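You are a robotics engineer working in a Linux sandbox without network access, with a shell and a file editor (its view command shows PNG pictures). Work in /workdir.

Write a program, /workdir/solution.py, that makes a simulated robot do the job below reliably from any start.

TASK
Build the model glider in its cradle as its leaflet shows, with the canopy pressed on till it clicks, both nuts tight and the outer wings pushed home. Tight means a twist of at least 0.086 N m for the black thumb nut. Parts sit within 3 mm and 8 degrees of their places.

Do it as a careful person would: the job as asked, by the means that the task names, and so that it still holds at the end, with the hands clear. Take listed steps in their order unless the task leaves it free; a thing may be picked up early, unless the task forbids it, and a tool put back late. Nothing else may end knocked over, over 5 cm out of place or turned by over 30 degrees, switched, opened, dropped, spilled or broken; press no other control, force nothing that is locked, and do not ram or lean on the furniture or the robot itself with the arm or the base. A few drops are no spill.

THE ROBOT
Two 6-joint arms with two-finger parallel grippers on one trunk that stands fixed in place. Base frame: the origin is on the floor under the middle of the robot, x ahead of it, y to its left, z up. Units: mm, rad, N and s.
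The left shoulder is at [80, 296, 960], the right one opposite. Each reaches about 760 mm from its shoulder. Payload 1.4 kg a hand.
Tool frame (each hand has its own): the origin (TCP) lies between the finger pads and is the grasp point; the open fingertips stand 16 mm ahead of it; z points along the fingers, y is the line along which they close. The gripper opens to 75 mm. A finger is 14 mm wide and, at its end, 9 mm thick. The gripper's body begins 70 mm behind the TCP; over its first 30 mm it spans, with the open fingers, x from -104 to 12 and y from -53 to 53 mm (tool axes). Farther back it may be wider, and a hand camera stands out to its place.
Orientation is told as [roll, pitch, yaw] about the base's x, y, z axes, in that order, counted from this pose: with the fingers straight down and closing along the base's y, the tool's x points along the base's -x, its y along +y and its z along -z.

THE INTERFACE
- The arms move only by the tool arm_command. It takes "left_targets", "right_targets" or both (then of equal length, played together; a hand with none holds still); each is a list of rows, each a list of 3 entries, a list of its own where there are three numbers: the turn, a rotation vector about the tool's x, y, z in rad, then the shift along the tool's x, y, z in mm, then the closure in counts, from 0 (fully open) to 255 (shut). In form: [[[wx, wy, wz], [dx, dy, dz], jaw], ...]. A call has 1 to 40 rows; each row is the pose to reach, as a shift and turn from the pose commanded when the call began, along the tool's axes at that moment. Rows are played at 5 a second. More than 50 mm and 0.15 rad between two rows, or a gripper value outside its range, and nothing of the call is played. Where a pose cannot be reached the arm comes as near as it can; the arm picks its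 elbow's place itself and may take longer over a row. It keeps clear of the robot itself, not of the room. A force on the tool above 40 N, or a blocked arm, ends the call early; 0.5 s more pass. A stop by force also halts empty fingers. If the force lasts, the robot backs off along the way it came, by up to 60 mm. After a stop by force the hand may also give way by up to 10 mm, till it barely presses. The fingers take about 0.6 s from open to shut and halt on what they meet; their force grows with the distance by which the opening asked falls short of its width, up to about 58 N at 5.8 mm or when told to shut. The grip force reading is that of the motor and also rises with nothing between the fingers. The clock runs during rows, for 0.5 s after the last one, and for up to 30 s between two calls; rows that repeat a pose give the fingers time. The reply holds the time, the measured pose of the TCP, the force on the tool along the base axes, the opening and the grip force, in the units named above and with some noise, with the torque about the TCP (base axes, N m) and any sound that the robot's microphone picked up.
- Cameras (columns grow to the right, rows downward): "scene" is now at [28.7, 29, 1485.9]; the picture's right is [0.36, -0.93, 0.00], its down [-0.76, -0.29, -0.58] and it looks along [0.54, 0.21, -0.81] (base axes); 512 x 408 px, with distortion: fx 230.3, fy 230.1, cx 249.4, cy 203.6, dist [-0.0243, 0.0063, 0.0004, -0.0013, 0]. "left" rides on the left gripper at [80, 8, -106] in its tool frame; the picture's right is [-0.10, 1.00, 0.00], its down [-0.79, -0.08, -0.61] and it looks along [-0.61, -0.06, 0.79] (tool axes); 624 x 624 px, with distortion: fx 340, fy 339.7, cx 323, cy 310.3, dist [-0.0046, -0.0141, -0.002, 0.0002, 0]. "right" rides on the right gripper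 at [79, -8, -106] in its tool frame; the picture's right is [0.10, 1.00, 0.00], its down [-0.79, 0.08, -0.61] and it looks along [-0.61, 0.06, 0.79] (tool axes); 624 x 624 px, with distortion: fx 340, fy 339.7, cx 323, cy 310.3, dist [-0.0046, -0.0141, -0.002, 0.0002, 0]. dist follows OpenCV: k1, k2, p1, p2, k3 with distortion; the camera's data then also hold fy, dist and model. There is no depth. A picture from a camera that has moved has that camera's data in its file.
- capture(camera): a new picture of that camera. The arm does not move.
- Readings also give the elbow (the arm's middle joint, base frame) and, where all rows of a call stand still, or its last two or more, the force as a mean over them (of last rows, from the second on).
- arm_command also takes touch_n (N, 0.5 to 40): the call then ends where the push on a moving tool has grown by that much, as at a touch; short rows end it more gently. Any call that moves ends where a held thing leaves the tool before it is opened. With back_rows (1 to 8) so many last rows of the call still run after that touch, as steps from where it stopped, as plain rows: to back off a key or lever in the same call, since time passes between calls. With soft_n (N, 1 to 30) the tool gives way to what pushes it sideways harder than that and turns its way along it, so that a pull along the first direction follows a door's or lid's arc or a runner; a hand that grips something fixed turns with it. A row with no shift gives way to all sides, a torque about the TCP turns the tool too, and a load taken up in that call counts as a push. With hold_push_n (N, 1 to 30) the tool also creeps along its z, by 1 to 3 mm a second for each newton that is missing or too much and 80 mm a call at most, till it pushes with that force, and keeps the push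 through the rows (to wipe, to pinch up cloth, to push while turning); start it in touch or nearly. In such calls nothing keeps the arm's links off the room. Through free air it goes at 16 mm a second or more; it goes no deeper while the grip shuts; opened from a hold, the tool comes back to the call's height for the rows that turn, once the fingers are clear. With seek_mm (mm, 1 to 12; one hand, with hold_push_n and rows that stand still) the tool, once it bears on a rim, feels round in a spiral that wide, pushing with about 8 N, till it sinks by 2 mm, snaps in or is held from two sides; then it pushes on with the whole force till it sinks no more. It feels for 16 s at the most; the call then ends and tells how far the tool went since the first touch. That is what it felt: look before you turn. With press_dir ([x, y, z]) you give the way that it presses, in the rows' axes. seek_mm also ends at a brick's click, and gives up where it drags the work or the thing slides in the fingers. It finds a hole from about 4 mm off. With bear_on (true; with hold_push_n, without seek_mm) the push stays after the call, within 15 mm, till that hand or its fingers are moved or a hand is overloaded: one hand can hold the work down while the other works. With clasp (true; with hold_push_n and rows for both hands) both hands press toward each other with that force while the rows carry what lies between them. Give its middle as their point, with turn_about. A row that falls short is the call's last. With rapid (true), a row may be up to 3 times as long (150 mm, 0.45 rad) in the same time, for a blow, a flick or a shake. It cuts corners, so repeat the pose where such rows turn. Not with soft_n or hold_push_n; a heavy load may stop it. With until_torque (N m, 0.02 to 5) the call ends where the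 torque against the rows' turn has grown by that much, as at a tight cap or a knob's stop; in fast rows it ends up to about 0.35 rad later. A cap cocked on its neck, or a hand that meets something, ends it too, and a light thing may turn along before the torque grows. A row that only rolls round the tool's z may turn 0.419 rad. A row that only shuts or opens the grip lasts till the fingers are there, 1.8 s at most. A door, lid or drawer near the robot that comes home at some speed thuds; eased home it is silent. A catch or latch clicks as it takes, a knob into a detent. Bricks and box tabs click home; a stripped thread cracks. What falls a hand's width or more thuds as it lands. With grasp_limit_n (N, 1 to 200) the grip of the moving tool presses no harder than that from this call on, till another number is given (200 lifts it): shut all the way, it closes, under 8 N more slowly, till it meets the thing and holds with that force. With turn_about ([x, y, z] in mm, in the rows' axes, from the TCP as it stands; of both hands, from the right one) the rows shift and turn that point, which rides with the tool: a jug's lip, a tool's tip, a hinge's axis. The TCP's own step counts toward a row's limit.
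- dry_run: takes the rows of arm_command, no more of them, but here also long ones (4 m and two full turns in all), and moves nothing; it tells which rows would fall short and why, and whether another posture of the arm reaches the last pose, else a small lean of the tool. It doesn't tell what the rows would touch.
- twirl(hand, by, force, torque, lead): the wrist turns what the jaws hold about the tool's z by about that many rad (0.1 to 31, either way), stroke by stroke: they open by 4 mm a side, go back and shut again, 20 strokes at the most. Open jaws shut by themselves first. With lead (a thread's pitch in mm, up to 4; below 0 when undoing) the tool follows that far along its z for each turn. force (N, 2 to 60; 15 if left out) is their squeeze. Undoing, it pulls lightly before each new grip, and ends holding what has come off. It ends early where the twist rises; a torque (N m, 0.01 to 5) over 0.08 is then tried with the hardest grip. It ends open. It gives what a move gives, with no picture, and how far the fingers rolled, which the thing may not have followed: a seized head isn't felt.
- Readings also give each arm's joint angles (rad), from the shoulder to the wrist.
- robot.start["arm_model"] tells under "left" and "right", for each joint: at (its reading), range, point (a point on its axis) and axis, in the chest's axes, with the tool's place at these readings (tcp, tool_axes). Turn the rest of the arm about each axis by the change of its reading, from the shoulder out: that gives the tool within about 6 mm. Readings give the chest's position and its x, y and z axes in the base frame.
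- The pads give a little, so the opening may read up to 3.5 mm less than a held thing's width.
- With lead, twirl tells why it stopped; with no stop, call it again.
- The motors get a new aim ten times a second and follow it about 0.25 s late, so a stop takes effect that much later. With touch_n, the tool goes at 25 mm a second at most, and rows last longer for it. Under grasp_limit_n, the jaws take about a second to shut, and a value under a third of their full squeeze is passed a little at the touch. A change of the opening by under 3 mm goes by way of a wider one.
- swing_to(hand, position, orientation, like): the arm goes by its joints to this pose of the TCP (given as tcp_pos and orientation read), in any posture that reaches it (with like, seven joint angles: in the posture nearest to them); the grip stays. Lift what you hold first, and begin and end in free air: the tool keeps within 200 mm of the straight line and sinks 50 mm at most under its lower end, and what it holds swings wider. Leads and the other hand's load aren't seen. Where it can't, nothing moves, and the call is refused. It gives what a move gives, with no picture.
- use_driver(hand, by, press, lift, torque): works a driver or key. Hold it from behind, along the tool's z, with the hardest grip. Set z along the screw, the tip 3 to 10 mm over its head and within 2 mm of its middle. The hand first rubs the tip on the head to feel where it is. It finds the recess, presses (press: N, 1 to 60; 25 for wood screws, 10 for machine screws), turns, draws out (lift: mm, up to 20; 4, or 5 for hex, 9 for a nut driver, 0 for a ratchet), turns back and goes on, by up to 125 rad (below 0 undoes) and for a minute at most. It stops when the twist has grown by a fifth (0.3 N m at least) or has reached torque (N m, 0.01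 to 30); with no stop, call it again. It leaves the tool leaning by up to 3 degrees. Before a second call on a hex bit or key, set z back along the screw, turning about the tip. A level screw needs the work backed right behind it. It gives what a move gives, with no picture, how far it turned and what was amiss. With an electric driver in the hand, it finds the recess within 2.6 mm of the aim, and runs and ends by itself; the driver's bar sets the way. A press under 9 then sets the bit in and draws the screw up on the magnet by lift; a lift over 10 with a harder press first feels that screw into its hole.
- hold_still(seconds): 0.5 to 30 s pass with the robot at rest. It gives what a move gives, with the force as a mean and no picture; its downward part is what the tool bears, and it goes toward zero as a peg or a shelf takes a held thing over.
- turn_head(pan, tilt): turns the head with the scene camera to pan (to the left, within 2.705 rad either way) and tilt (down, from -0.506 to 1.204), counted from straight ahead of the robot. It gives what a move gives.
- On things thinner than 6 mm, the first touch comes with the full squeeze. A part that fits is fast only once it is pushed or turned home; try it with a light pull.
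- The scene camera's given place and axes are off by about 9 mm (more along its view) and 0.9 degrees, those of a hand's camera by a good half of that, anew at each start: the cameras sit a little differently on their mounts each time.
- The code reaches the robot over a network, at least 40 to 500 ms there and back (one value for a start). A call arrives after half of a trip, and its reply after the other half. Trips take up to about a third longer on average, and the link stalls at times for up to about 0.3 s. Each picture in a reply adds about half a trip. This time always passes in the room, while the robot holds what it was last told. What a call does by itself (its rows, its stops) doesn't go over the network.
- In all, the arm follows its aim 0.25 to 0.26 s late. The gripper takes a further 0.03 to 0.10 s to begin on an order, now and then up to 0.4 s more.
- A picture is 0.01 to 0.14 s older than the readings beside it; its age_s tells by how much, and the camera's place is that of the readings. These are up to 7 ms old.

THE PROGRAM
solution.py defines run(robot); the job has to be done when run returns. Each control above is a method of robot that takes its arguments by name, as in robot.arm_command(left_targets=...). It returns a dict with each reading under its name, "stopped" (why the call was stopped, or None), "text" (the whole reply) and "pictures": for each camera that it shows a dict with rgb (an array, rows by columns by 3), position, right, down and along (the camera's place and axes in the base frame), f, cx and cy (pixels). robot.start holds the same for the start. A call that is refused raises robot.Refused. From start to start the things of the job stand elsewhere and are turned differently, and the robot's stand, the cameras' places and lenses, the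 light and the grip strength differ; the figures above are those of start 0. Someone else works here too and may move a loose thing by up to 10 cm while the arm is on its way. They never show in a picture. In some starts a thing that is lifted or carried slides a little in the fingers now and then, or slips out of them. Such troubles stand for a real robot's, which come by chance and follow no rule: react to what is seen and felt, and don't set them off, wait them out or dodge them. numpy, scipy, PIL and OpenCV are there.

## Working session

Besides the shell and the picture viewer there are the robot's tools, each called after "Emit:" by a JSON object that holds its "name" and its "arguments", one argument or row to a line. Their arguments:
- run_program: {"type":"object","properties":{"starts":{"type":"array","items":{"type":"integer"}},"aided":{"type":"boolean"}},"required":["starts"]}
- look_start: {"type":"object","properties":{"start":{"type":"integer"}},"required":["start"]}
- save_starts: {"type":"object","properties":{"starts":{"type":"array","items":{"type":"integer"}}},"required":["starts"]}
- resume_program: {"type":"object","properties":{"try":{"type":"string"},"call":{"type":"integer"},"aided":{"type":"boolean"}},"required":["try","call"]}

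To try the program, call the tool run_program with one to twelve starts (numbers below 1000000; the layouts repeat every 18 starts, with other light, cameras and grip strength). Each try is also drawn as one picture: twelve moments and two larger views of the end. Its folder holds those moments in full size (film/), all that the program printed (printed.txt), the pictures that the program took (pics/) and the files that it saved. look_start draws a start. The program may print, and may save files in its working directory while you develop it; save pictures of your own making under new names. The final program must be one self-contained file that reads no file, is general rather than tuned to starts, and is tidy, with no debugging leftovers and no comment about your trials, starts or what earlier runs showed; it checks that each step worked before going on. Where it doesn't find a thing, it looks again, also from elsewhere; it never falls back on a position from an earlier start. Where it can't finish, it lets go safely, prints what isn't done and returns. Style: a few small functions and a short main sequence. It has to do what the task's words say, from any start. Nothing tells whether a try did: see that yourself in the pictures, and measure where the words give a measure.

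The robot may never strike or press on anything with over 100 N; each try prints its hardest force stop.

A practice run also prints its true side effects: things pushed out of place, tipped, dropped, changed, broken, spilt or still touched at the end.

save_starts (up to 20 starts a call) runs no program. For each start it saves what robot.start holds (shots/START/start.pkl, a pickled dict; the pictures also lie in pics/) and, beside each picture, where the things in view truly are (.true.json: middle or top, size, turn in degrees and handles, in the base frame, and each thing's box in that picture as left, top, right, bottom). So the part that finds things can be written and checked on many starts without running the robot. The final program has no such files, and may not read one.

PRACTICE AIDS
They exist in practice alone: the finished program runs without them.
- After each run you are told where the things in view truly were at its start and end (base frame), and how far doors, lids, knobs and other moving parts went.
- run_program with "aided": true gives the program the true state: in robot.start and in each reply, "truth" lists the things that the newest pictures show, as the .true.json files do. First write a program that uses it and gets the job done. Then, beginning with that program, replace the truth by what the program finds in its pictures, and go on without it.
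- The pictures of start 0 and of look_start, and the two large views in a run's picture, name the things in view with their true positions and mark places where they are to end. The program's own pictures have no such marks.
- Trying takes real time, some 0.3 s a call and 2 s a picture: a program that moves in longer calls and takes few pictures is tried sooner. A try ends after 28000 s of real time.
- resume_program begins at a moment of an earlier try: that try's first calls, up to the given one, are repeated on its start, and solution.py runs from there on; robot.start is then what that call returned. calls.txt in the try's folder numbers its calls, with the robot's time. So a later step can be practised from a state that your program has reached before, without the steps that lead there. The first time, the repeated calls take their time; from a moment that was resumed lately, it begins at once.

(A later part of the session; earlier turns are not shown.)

```bash
cd /workdir; export OMP_NUM_THREADS=1; python3 dev/pk.py 021_3 694 722 'tail nut' 'FIT|shut|outl' | cut -c1-150; python3 dev/fits.py 310 021_3:694-722 021_0:920-935:fin
```

```text
ref [639.0, 28.0, 822.0] -91.0 2
694 FIT cradle q0.67 at [452.7 35.3 741.0] [-0.4 0.2 0.5] moved [1.0 0.6 0.8] [-0.4 0.2 -0.2] T(-159 +2 +9 y-78 t0)
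694 FIT fuselage q0.67 at [457.3 35.6 770.8] [-0.4 0.3 0.5] moved [-0.1 0.1 -0.1] [0.0 0.1 0.0] T(-159 +2 +9 y-78 t0)
694 FIT wing nut q0.82 at [476.7 35.6 826.3] [-0.5 0.0 0.3] moved [-0.2 -0.5 -0.1] [-0.1 -0.2 -0.2] T(-159 +2 +9 y-78 t0)
696 FIT tail nut q0.59 at [608.7 278.5 740.2] [0.0 0.1 -0.4] moved [-1.6 6.2 0.2] [0.0 0.1 0.1] T(-159 +2 +9 y-78 t0)
699 FIT tail nut q0.79 at [608.8 279.5 739.0] [0.1 -0.1 -0.5] moved [0.1 1.0 -1.0] [0.1 -0.1 -0.1] T(-159 +2 +9 y-78 t0)
705 shut 17.9 l z757.8 err [0.3 -0.2 0.8] rot [-0.0 -0.1 0.2] lag [1.5 0.6 -3.9] F [0 0 0] w16.5 T(-159 +2 +9 y-78 t0)
708 FIT tail nut q0.71 at [608.7 279.9 771.1] [0.2 1.2 -0.4] moved [0.1 0.3 0.7] [0.1 1.4 0.1] T(-159 +2 +9 y-78 t0)
708 FIT tail nut q0.82 at [602.9 278.2 772.0] [-0.3 2.0 -0.4] moved [-5.6 -1.3 1.7] [-0.3 2.1 0.0] T(-159 +2 +9 y-78 t0)
708 outlook (0, 0, 25) -0.86 T(-159 +2 +9 y-78 t0)
710 FIT tail nut q0.83 at [632.9 41.0 850.8] [-0.7 0.1 -44.1] moved [-0.2 0.1 0.1] [-0.1 -0.2 0.0] T(+3 +3 +33 y+0 t2)
710 FIT tail nut q0.83 at [632.0 41.5 850.9] [-0.7 0.1 -44.1] moved [-1.0 0.6 0.2] [-0.0 -0.2 0.0] T(+3 +3 +33 y+0 t2)
710 FIT cradle q0.66 at [451.8 35.6 741.8] [-0.3 0.3 0.5] moved [0.2 0.9 1.3] [-0.3 0.3 -0.2] T(+3 +3 +33 y+0 t2)
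710 FIT fuselage q0.74 at [456.6 35.8 771.5] [-0.6 0.3 0.4] moved [-0.0 0.2 -0.0] [-0.3 -0.1 -0.0] T(+3 +3 +33 y+0 t2)
714 FIT tail nut q0.80 at [632.2 38.5 821.8] [-0.8 -0.2 -44.3] moved [-0.2 0.2 0.1] [-0.0 -0.2 -0.0] T(+3 +2 +3 y+0 t2)
714 FIT tail nut q0.83 at [632.4 39.4 821.9] [-0.0 -0.4 -45.0] moved [-0.0 1.1 0.1] [0.5 -0.7 -0.7] T(+3 +2 +3 y+0 t2)
714 FIT cradle q0.63 at [451.2 34.9 742.0] [-0.3 0.3 0.4] moved [-0.6 -0.7 0.2] [0.0 -0.0 -0.0] T(+3 +2 +3 y+0 t2)
721 FIT tail nut q0.75 at [631.3 36.0 817.6] [-0.6 -0.5 -44.6] moved [-0.0 0.1 0.1] [-0.0 -0.3 0.0] T(+2 -1 +0 y+0 t2)
721 FIT tail nut q0.74 at [631.1 36.3 817.7] [-0.5 -0.5 -44.8] moved [-0.2 0.4 0.1] [0.1 -0.4 -0.2] T(+2 -1 +0 y+0 t2)
```

View /tmp/m1.png

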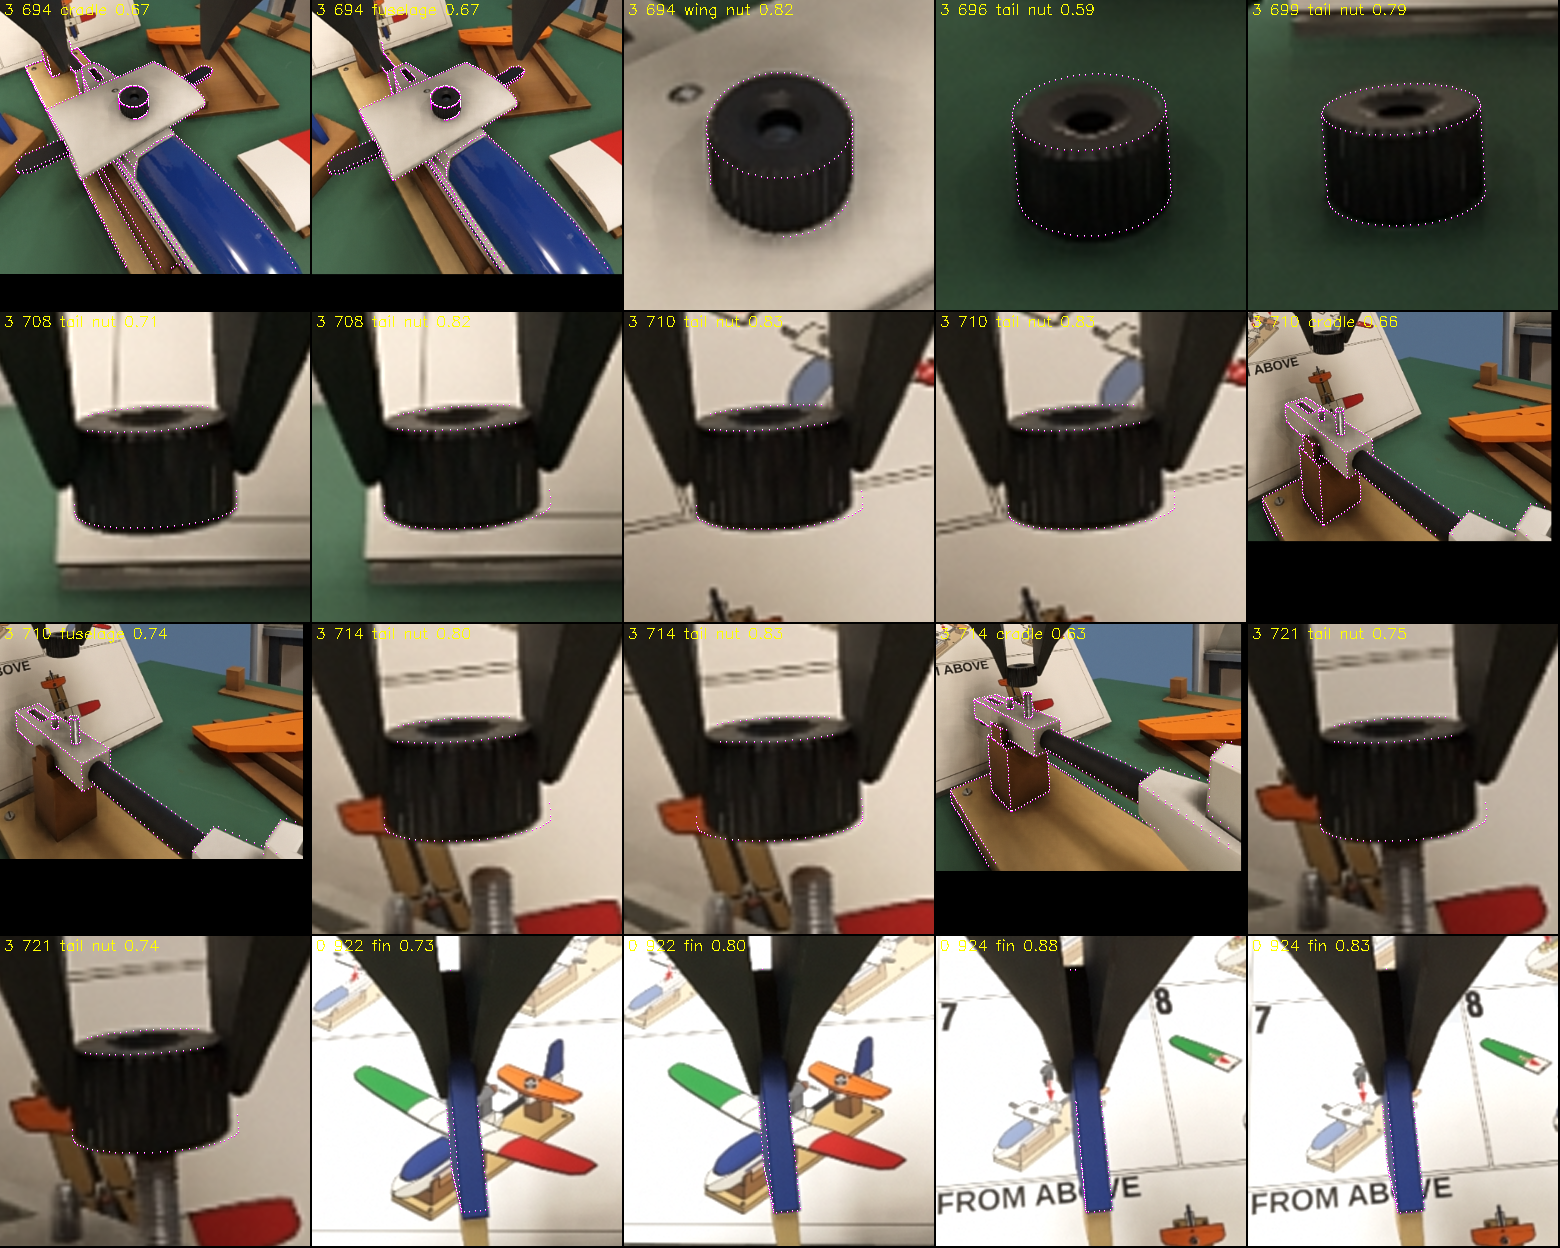

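```bash
cd /workdir; wc -l src/*.py; ls dev runs | head -100
```

```text
   17 src/00_head.py
  151 src/10_geometry.py
  166 src/20_models.py
  222 src/30_vision.py
  199 src/40_arm.py
   94 src/45_parts.py
  171 src/50_bench.py
  106 src/55_plan.py
  262 src/60_skills.py
   75 src/70_main.py
 1463 total
dev:
ba.py
ba_008_start14.pkl
base0.py
base1.py
build.py
cal14.pkl
cal14.py
cams14.pkl
cams14_0.pkl
cams14_1.pkl
cr.pkl
data.py
ed.py
errfit.py
fits.py
geo.py
grip.pkl
harness.py
jt.py
kin.py
kin0.py
lib.py
logs.py
mock.py
models_before3.py
models_fit.py
models_fit2.py
models_src.py
mont.py
off.py
ov.py
p1.py
pk.py
plot.py
poses14.pkl
poses14_1.pkl
refine.py
refine2.py
sfm.py
shapes.py
sum.sh
survey.py
truth.py
x1.py
x2.py
x3.py
x4.py
x5.py
x6.py
x_survey.py

runs:
002_start1
003_start7
004_start7
005_start14
005_start7
006_start7
007_start14
008_start14
009_start14
010_start14
010_start3
011_start14
012_start14
013_start14
014_start14
015_start14
016_start14
017_start14
018_start0
018_start12
018_start14
018_start3
018_start5
018_start9
019_start5
020_start5
021_start0
021_start10
021_start12
021_start14
021_start3
021_start4
021_start5
021_start8
```

```bash
cd /workdir; cat src/00_head.py src/10_geometry.py src/20_models.py
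```

```text
"""Builds the model glider in its cradle, in the order of its leaflet. Units: mm, rad, N."""
import re
from collections import namedtuple
from copy import copy
from itertools import pairwise, product

import cv2
import numpy as np
from numpy.lib.stride_tricks import sliding_window_view
from numpy.linalg import norm
from scipy.ndimage import maximum_filter1d
from scipy.optimize import least_squares
from scipy.spatial import ConvexHull
from scipy.spatial.transform import Rotation

TABLE = 740.0
WORKSPACE = (160, 740), (-520, 620)
# ---------------------------------------------------------------- geometry

def rx(a):
    return np.array([[1, 0, 0], [0, np.cos(a), -np.sin(a)], [0, np.sin(a), np.cos(a)]])


def ry(a):
    return np.array([[np.cos(a), 0, np.sin(a)], [0, 1, 0], [-np.sin(a), 0, np.cos(a)]])


def rz(a):
    return np.array([[np.cos(a), -np.sin(a), 0], [np.sin(a), np.cos(a), 0], [0, 0, 1]])


def pose(position=(0, 0, 0), turn=np.eye(3)):
    matrix = np.eye(4)
    matrix[:3, :3], matrix[:3, 3] = turn, position
    return matrix


def inv(matrix):
    return pose(-matrix[:3, :3].T @ matrix[:3, 3], matrix[:3, :3].T)


def apply(matrix, points):
    return np.asarray(points, float) @ matrix[:3, :3].T + matrix[:3, 3]


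def from_step(step):
    """The pose that a shift and a rotation vector stand for."""
    return pose(step[:3], Rotation.from_rotvec(step[3:6]).as_matrix())


def to_step(matrix):
    return np.r_[matrix[:3, 3], Rotation.from_matrix(matrix[:3, :3]).as_rotvec()]


def heading(matrix):
    return np.arctan2(matrix[1, 0] - matrix[0, 1], matrix[0, 0] + matrix[1, 1])


def raised(matrix, height):
    return pose((0, 0, height)) @ matrix


def unit(vectors):
    return vectors / (norm(vectors, axis=-1, keepdims=True) + 1e-9)


def spread(shift, turn):
    """Standard deviations of a pose, from mm and degrees."""
    return np.r_[np.ones(3) * shift, np.ones(3) * np.radians(turn)]


class Shape:
    """Convex solids (colour, corners) and flat marks (colour, outline, normal), sampled along their edges and faces.
    A solid without a colour is known only roughly: it hides and hinders, but its edges are not looked for."""

    def __init__(self, solids, marks=()):
        self.solids, self.marks = solids, marks
        self.corners = np.vstack([item[1] for item in (*solids, *marks)])
        self.low, self.high = self.corners.min(0), self.corners.max(0)
        self.middle = (self.low + self.high) / 2
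        self.radius = norm(self.corners - self.middle, axis=1).max()
        hulls = [ConvexHull(corners) for _, corners in solids]
        planes = [np.unique(hull.equations.round(4), axis=0) for hull in hulls]
        self.planes, self.first = np.vstack(planes), np.cumsum([0] + [len(p) for p in planes[:-1]])
        self.sample_edges(hulls)
        self.sample_faces(hulls)
        self.probes = np.vstack([self.corners, self.points[::max(2, len(self.points) // 350)], self.skin[:200]])

    def sample_edges(self, hulls):
        edges, base = [], 0
        for (colour, corners), hull in zip(self.solids, hulls):
            for i, k in np.argwhere(hull.neighbors > np.arange(len(hull.neighbors))[:, None]):
                one, other = hull.equations[[i, hull.neighbors[i, k]], :3]
                if one @ other < 0.9999:
                    edges.append((*(base + np.delete(hull.simplices[i], k)), one, other, one + other, one @ other < 0.6, colour))
            base += len(corners)
        for colour, corners, normal in self.marks:
            for k, corner in enumerate(corners):
                inward = corners.mean(0) - corner
                edges.append((base + k, base + (k + 1) % len(corners), normal, normal, inward, True, colour))
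            base += len(corners)
        start, end, *traits = map(np.array, zip(*edges))
        length = norm(self.corners[end] - self.corners[start], axis=1)
        count = np.maximum(1, np.round(length / np.clip(self.radius / 30, 0.7, 2))).astype(int)
        self.start, self.end, self.length = (np.repeat(v, count) for v in (start, end, length / count))
        self.normal1, self.normal2, self.outward, self.sharp, self.colour = (np.repeat(v, count, axis=0) for v in traits)
        self.share = np.concatenate([(np.arange(n) + 0.5) / n for n in count])[:, None]
        self.points = self.corners[self.start] * (1 - self.share) + self.corners[self.end] * self.share
        self.along = unit(self.corners[self.end] - self.corners[self.start])

    def sample_faces(self, hulls, count=500):
        random = np.random.default_rng(0)
        faces = np.vstack([hull.points[hull.simplices] for hull in hulls])
        area = norm(np.cross(faces[:, 1] - faces[:, 0], faces[:, 2] - faces[:, 0]), axis=1)
        chosen = random.choice(len(faces), count, p=area / area.sum())
        self.skin = np.einsum('nk,nkd->nd', random.dirichlet((1, 1, 1), count), faces[chosen])
        self.skin_normal = np.vstack([hull.equations[:, :3] for hull in hulls])[chosen]
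        self.skin_colour = np.repeat([colour for colour, _ in self.solids], [len(h.simplices) for h in hulls])[chosen]

    def distance(self, points):
        """A lower bound of each point's distance from the solids, negative inside."""
        return np.maximum.reduceat(points @ self.planes[:, :3].T + self.planes[:, 3], self.first, axis=1).min(1)

    def gap(self, points, most):
        """How near the points come to the solids, if nearer than the most."""
        near = points[((points > self.low - most) & (points < self.high + most)).all(1)]
        return min(self.distance(near).min(), most) if len(near) else most

    def hides(self, points, eye, grow):
        """Which points the solids, grown by so much, hide from the eye."""
        ray = eye - points
        nearest = np.clip(((self.middle - points) * ray).sum(1) / (ray * ray).sum(1), 0, 1)
        near = norm(points + nearest[:, None] * ray - self.middle, axis=1) < self.radius + 3
        room = grow - points[near] @ self.planes[:, :3].T - self.planes[:, 3]
        rate = ray[near] @ self.planes[:, :3].T + 1e-9
        enter = np.maximum.reduceat(np.where(rate < 0, room / rate, 0), self.first, axis=1)
        leave = np.minimum.reduceat(np.where(rate > 0, room / rate, 1), self.first, axis=1)
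        near[near] = (np.maximum(enter, 0) < leave).any(1)
        return near

    def outline(self, eye):
        """The edge samples that show from the eye, and which of them lie on the silhouette."""
        one, other = (((eye - self.points) * normal).sum(1) for normal in (self.normal1, self.normal2))
        shown = np.flatnonzero(np.where(self.sharp, np.maximum(one, other) > 0, one * other < 0) & (self.colour != ''))
        shown = shown[~self.hides(self.points[shown], eye, -0.15)]
        return shown, (one * other < 0)[shown]


class Thing:
    """A rigid body. Its place is given in its parent's frame, or in the base frame if it has none.
    Its anchor is the place that each new look at it starts from."""

    def __init__(self, name, shape, place=None, parent=None):
        self.name, self.shape, self.place, self.parent, self.anchor = name, shape, place, parent, place

    @property
    def pose(self):
        return self.parent.pose @ self.place if self.parent else self.place

    @property
    def middle(self):
        return apply(self.pose, self.shape.middle)

    def put(self, where, parent):
        self.parent, self.place = parent, from_step(to_step(inv(parent.pose) @ where if parent else where))

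    def rides_on(self, other):
        return self is other or (self.parent is not None and self.parent.rides_on(other))
# ---------------------------------------------------------------- models of the parts

UP, SPARE_SLOT = (0, 0, 1), (0, 80, 0)
COLOURS = {  # typical colour, tolerance of its tint, darkest and lightest value
    'mat': ((75, 115, 92), 0.03, 40, 190), 'white': ((240, 238, 232), 0.035, 130, 400), 'black': ((42, 44, 43), 0.05, 0, 75),
    'grey': ((68, 70, 72), 0.025, 45, 150), 'steel': ((160, 155, 155), 0.05, 70, 400), 'hole': ((120, 110, 100), 1.0, 0, 400),
    'blue': ((38, 64, 135), 0.08, 50, 230), 'red': ((226, 55, 48), 0.07, 110, 400), 'green': ((58, 185, 92), 0.05, 110, 300),
    'orange': ((237, 122, 38), 0.045, 150, 400), 'yellow': ((160, 135, 22), 0.06, 60, 400), 'brass': ((110, 96, 22), 0.07, 45, 400),
    'copper': ((130, 62, 20), 0.08, 35, 300), 'wood': ((152, 106, 61), 0.04, 60, 250), 'ply': ((205, 173, 116), 0.03, 120, 400)}


def mirrored(points):
    points = np.array(points, float)
    return np.vstack([points, points[::-1] * (1, -1, 1)])


def box(x0, x1, y0, y1, z0, z1):
    return np.array(list(product((x0, x1), (y0, y1), (z0, z1))), float)


def slab(outline, z0, z1):
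    return mirrored([(x, y, z) for z in (z0, z1) for x, y in outline])


def oblong(x0, x1, half, z):
    return mirrored([(x0, half, z), (x1, half, z)])


def ring(x, z, radius, count=16):
    angles = np.arange(count) * 2 * np.pi / count
    return np.c_[x + radius * np.cos(angles), radius * np.sin(angles), np.full(count, z)]


def upright(x, *profile, count=24):
    """A turned body on a vertical axis, from (height, radius) pairs."""
    return np.vstack([ring(x, z, radius, count) for z, radius in profile])


def lying(z, *profile, count=20):
    """A turned body along x, from (x, radius) pairs."""
    return upright(z, *profile, count=count)[:, ::-1]


def cradle_shape():
    def cheek(x0, x1, y0, y1, z0, z1):
        return np.array([(x, y, z) for x in (x0, x1) for y, z in ((y0, z0), (y1, z0), (y1, z1), (y0 + ~4.46, z1), (y0, z1 - ~2.26))])
    plate, half, end, top, post, post_half, inner, outer = ~8.46, ~23.54, ~55.14, ~29.76, ~45.54, ~14.40, ~18.51, ~40.99
    cheeks = [cheek(x0, x1, inner, half, top, ~46.66) for x0, x1 in ((-end, -outer), (outer, end))]
    cheeks.append(cheek(~188.05, ~200.11, ~9.44, post_half, post, ~55.70))
    solids = [('ply', slab([(~-71.01, 36), (~223.84, 36)], 0, plate)), ('wood', box(-end, end, -half, half, plate, top)),
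              ('wood', box(~182.18, ~205.90, -post_half, post_half, plate, post))]
    return Shape(solids + [('wood', c * (1, side, 1)) for c in cheeks for side in (1, -1)], [('hole', oblong(~-26.76, ~34.45, ~3.69, top), UP)])


def fuselage_shape():
    deck, half, seat, seat_half, tail, tail_half = ~29.76, ~17.82, ~45.71, ~13.71, ~31.57, ~9.15
    sections = [(~-116.56, ~2.92, ~23.14, 15), (~-110.58, ~8.03, ~26.55, 8), (~-98.81, ~12.78, ~29.18, 3), (~-80.57, ~16.35, deck, 0),
                (~-59.17, half, deck, 0), (~50.91, half, deck, 0), (~80.08, ~13.51, deck, 8), (~107.30, ~6.74, deck, 18)]
    hull = mirrored([(x, w, top - drop) for x, w, top, _ in sections for drop in (0, 1)])
    belly = mirrored([point for x, w, top, low in sections for point in
                      ((x, w - 0.3, top - 1), (x, w - 0.3, 0.6 * low + 0.4 * top), (x, 0.7 * w, 0.9 * low + 0.1 * top), (x, 0.4 * w, low))])
    solids = [('white', hull), ('', belly), ('black', lying(~23.75, (105, 5), (159, 5))), ('black', box(~-30.60, ~29.19, -3, 3, ~-8.09, 0)),
              ('white', slab([(~-3.89, seat_half), (~50.53, seat_half), (~76.06, ~9.75), (~89.26, ~6.03)], deck, seat)),
              ('white', box(~158.80, ~232.09, -tail_half, tail_half, ~17.77, tail))]
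    for x, foot, top, radius in ((~19.32, seat, ~63.20, 2.4), (~43.26, seat, ~52.14, 2), (~175.06, tail, ~45.12, 2.4), (~195.02, tail, ~37.89, 2)):
        solids.append(('steel', upright(x, (foot, radius), (top, radius), count=12)))
    holes = [ring(~-68.60, deck, ~7.44, 24), oblong(~-55.16, ~-14.16, ~9.50, deck), oblong(~65.27, ~83.06, ~2.87, seat), oblong(~207.02, ~226.86, ~2.90, tail)]
    x0, x1, z0, z1 = ~-55.58, ~44.25, ~17.96, ~22.00
    stripe = np.array([(x0, half, z0), (x1, half, z0), (x1, half, z1), (x0, half, z1)])
    return Shape(solids, [('hole', hole, UP) for hole in holes] + [('hole', stripe * (1, side, 1), (0, side, 0)) for side in (1, -1)])


def aerofoil(y, front=-28, rear=28, thickness=1.0):
    profile = [(-28, 0), (-28, ~4.52), (~-25.23, ~7.15), (~-17.18, ~9.60), (-8, 10), (~6.29, ~8.37), (28, ~2.96), (28, 0)]
    return np.array([(front + (x + 28) / 56 * (rear - front), y, z * thickness) for x, z in profile])


def centre_shape():
    end, front, rear, under, over, slope = ~44.37, ~-13.12, ~-3.19, ~3.21, ~6.16, ~0.12
    sections = ((end, 0, 0), (~65.29, 0, 0), (~70.24, ~2.47, ~0.96))
    tongue = np.array([(x, y, z + slope * (y - end)) for y, dx, dz in sections for x in (front + dx, rear - dx) for z in (under + dz, over - dz)])
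    return Shape([('white', mirrored(aerofoil(end))), ('black', tongue), ('black', tongue * (1, -1, 1))],
                 [('hole', ring(~-10.13, ~9.85, ~2.84), UP), ('hole', ring(~13.83, ~6.05, ~2.34), UP)])


def wing_shape(colour, side):
    joint = aerofoil(~40.23)
    outer = [joint, aerofoil(~110.49, ~-25.94, ~24.84, ~0.87), aerofoil(~155.09, ~-20.12, ~20.91, ~0.66), aerofoil(170, ~-9.25, ~16.84, ~0.41)]
    x0, x1, z0, z1 = ~-13.67, ~-2.60, ~3.43, ~6.82
    socket = np.array([(x0, 0, z0), (x1, 0, z0), (x1, 0, z1), (x0, 0, z1)])
    return Shape([('white', np.vstack([aerofoil(0), joint]) * (1, side, 1)), (colour, np.vstack(outer) * (1, side, 1))],
                 [('hole', socket, (0, -side, 0))])


def tailplane_shape():
    top, tip = ~5.74, ~66.18
    return Shape([('orange', slab([(~-21.29, ~12.00), (~-10.30, ~58.09), (~-1.22, tip), (21, tip)], 0, top))],
                 [('hole', ring(~-7.19, top, ~2.93), UP), ('hole', ring(~12.84, top, ~2.41), UP)])


def pod_shape():
    axis, radius, rear, hub, prop, half, tab = ~48.75, ~9.15, ~12.06, ~19.08, ~22.10, ~4.46, ~8.59
    stations = ((3, 0.5, ~2.41), (~15.41, ~1.09, ~4.09), (~30.24, 0.8, ~2.17))
    blade = np.array([(prop + s * dx, y, s * dz) for y, dx, dz in stations for s in (1, -1)] + [(prop + 1, 13, 0), (prop - 1, 13, 0)])
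    return Shape([('grey', lying(axis, (~-22.15, ~2.20), (~-17.07, ~7.13), (~-9.11, radius), (rear, radius))),
                  ('copper', lying(axis, (rear, 7.5), (hub, 7.5))), ('black', lying(axis, (hub, ~3.75), (~24.70, ~3.58), (~29.49, 0.5), count=10)),
                  ('black', blade + (0, 0, axis)), ('black', blade * (1, -1, -1) + (0, 0, axis)),
                  ('grey', box(~-10.57, ~10.49, -half, half, 12, axis - 7)), ('grey', box(-tab, tab, -2.5, 2.5, 0, 12))])


def fin_shape():
    top = ~55.86
    outline = ((~-12.14, 0), (~4.82, ~51.88), (~9.84, top), (~25.66, top), (~29.83, ~51.95), (~25.81, 0))
    return Shape([('blue', mirrored([(x, 3, z) for x, z in outline])), ('', box(-9.5, 9.5, -2.5, 2.5, -11, 0))])


def canopy_shape():
    sections = ((-46, ~5.68, ~1.77), (~-37.92, ~12.07, ~10.95), (~-23.34, ~16.35, ~17.62), (~0.08, ~17.39, ~21.23), (~24.62, ~17.27, ~20.98), (46, ~16.47, ~19.01))
    arch = np.abs([(np.cos(a), np.sin(a)) for a in np.linspace(0, np.pi / 2, 7)]) ** ~0.63
    return Shape([('blue', mirrored([(x, half * c, height * s) for x, half, height in sections for c, s in arch]))])


def battery_shape():
    label = ~16.88
    return Shape([('yellow', box(-20, 20, -9, 9, 0, 24))], [('yellow', oblong(-label, label, ~6.39, 24), UP)])


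def weight_shape():
    return Shape([('brass', upright(0, (0, 5.5), (1.5, 7), (22.5, 7), (24, 5.5)))])


def nut_shape():
    radius = ~8.96
    return Shape([('black', upright(0, (0, radius), (~10.05, radius)))])


def rack_shape(front, rear, half, rail):
    """A holder's plate and its two rails, under a part that lies on them."""
    return Shape([('', box(front, rear, -half, half, -18, -12))]
                 + [('', box(front + 5, rear - 5, y - 4, y + 4, -12, 0)) for y in (rail, -rail)])


def trestle_shape():
    """The fuselage's holder, under the fuselage."""
    cheeks = [box(x, x + 20, y, y + 8, 0, 16) for x, y in product((-60, 36), (-26, 18))]
    return Shape([('', block) for block in (box(-61, 189, -26, 26, -16, 0), box(165, 189, -15, 15, 0, 16), *cheeks)])


def stand_shape():
    """The fin's holder with its spare slot, under the fin."""
    return Shape([('wood', box(-25, 25, -20, 100, -20, 0))], [('hole', oblong(-10.3, 10.3, 3.3, 0) + SPARE_SLOT, UP)])


def finger_shape(side):
    """A finger in the tool's frame, with the jaws shut."""
    sections = ((16, -6.6, 5.7, 0.3, 2.7), (2.2, -18.6, 5.8, 0.35, 5.0), (-12.8, -31.9, 5.9, 1.15, 7.7), (-54.4, -68.7, 6.2, 3.5, 25.0))
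    corners = np.array([(x, side * y, z) for z, far, near, inner, outer in sections for x in (far, near) for y in (inner, outer)])
    return Shape([('', corners[k:k + 8]) for k in (0, 4, 8)] + [('', box(-97, 6.2, -25 * side, 26 * side, -64, -55))],
                 [('hole', corners[[2, 6, 14, 15, 11, 3]], (1, 0, 0)), ('hole', corners[[0, 4, 12, 14, 6, 2]], (0, -side, 0))])


def hand_shape():
    """The gripper's body, the wrist and the camera on its stalk, in the tool's frame."""
    camera = apply(pose((80, 0, -106), ry(-0.66)), box(-15, 15, -24, 24, -28, 0))
    return Shape([('black', box(-104, 12, -53, 53, -100, -62)), ('', upright(-44, (-200, 70), (-125, 70), (-100, 35), count=8)),
                  ('black', camera), ('', box(0, 85, -20, 20, -140, -112))])
```

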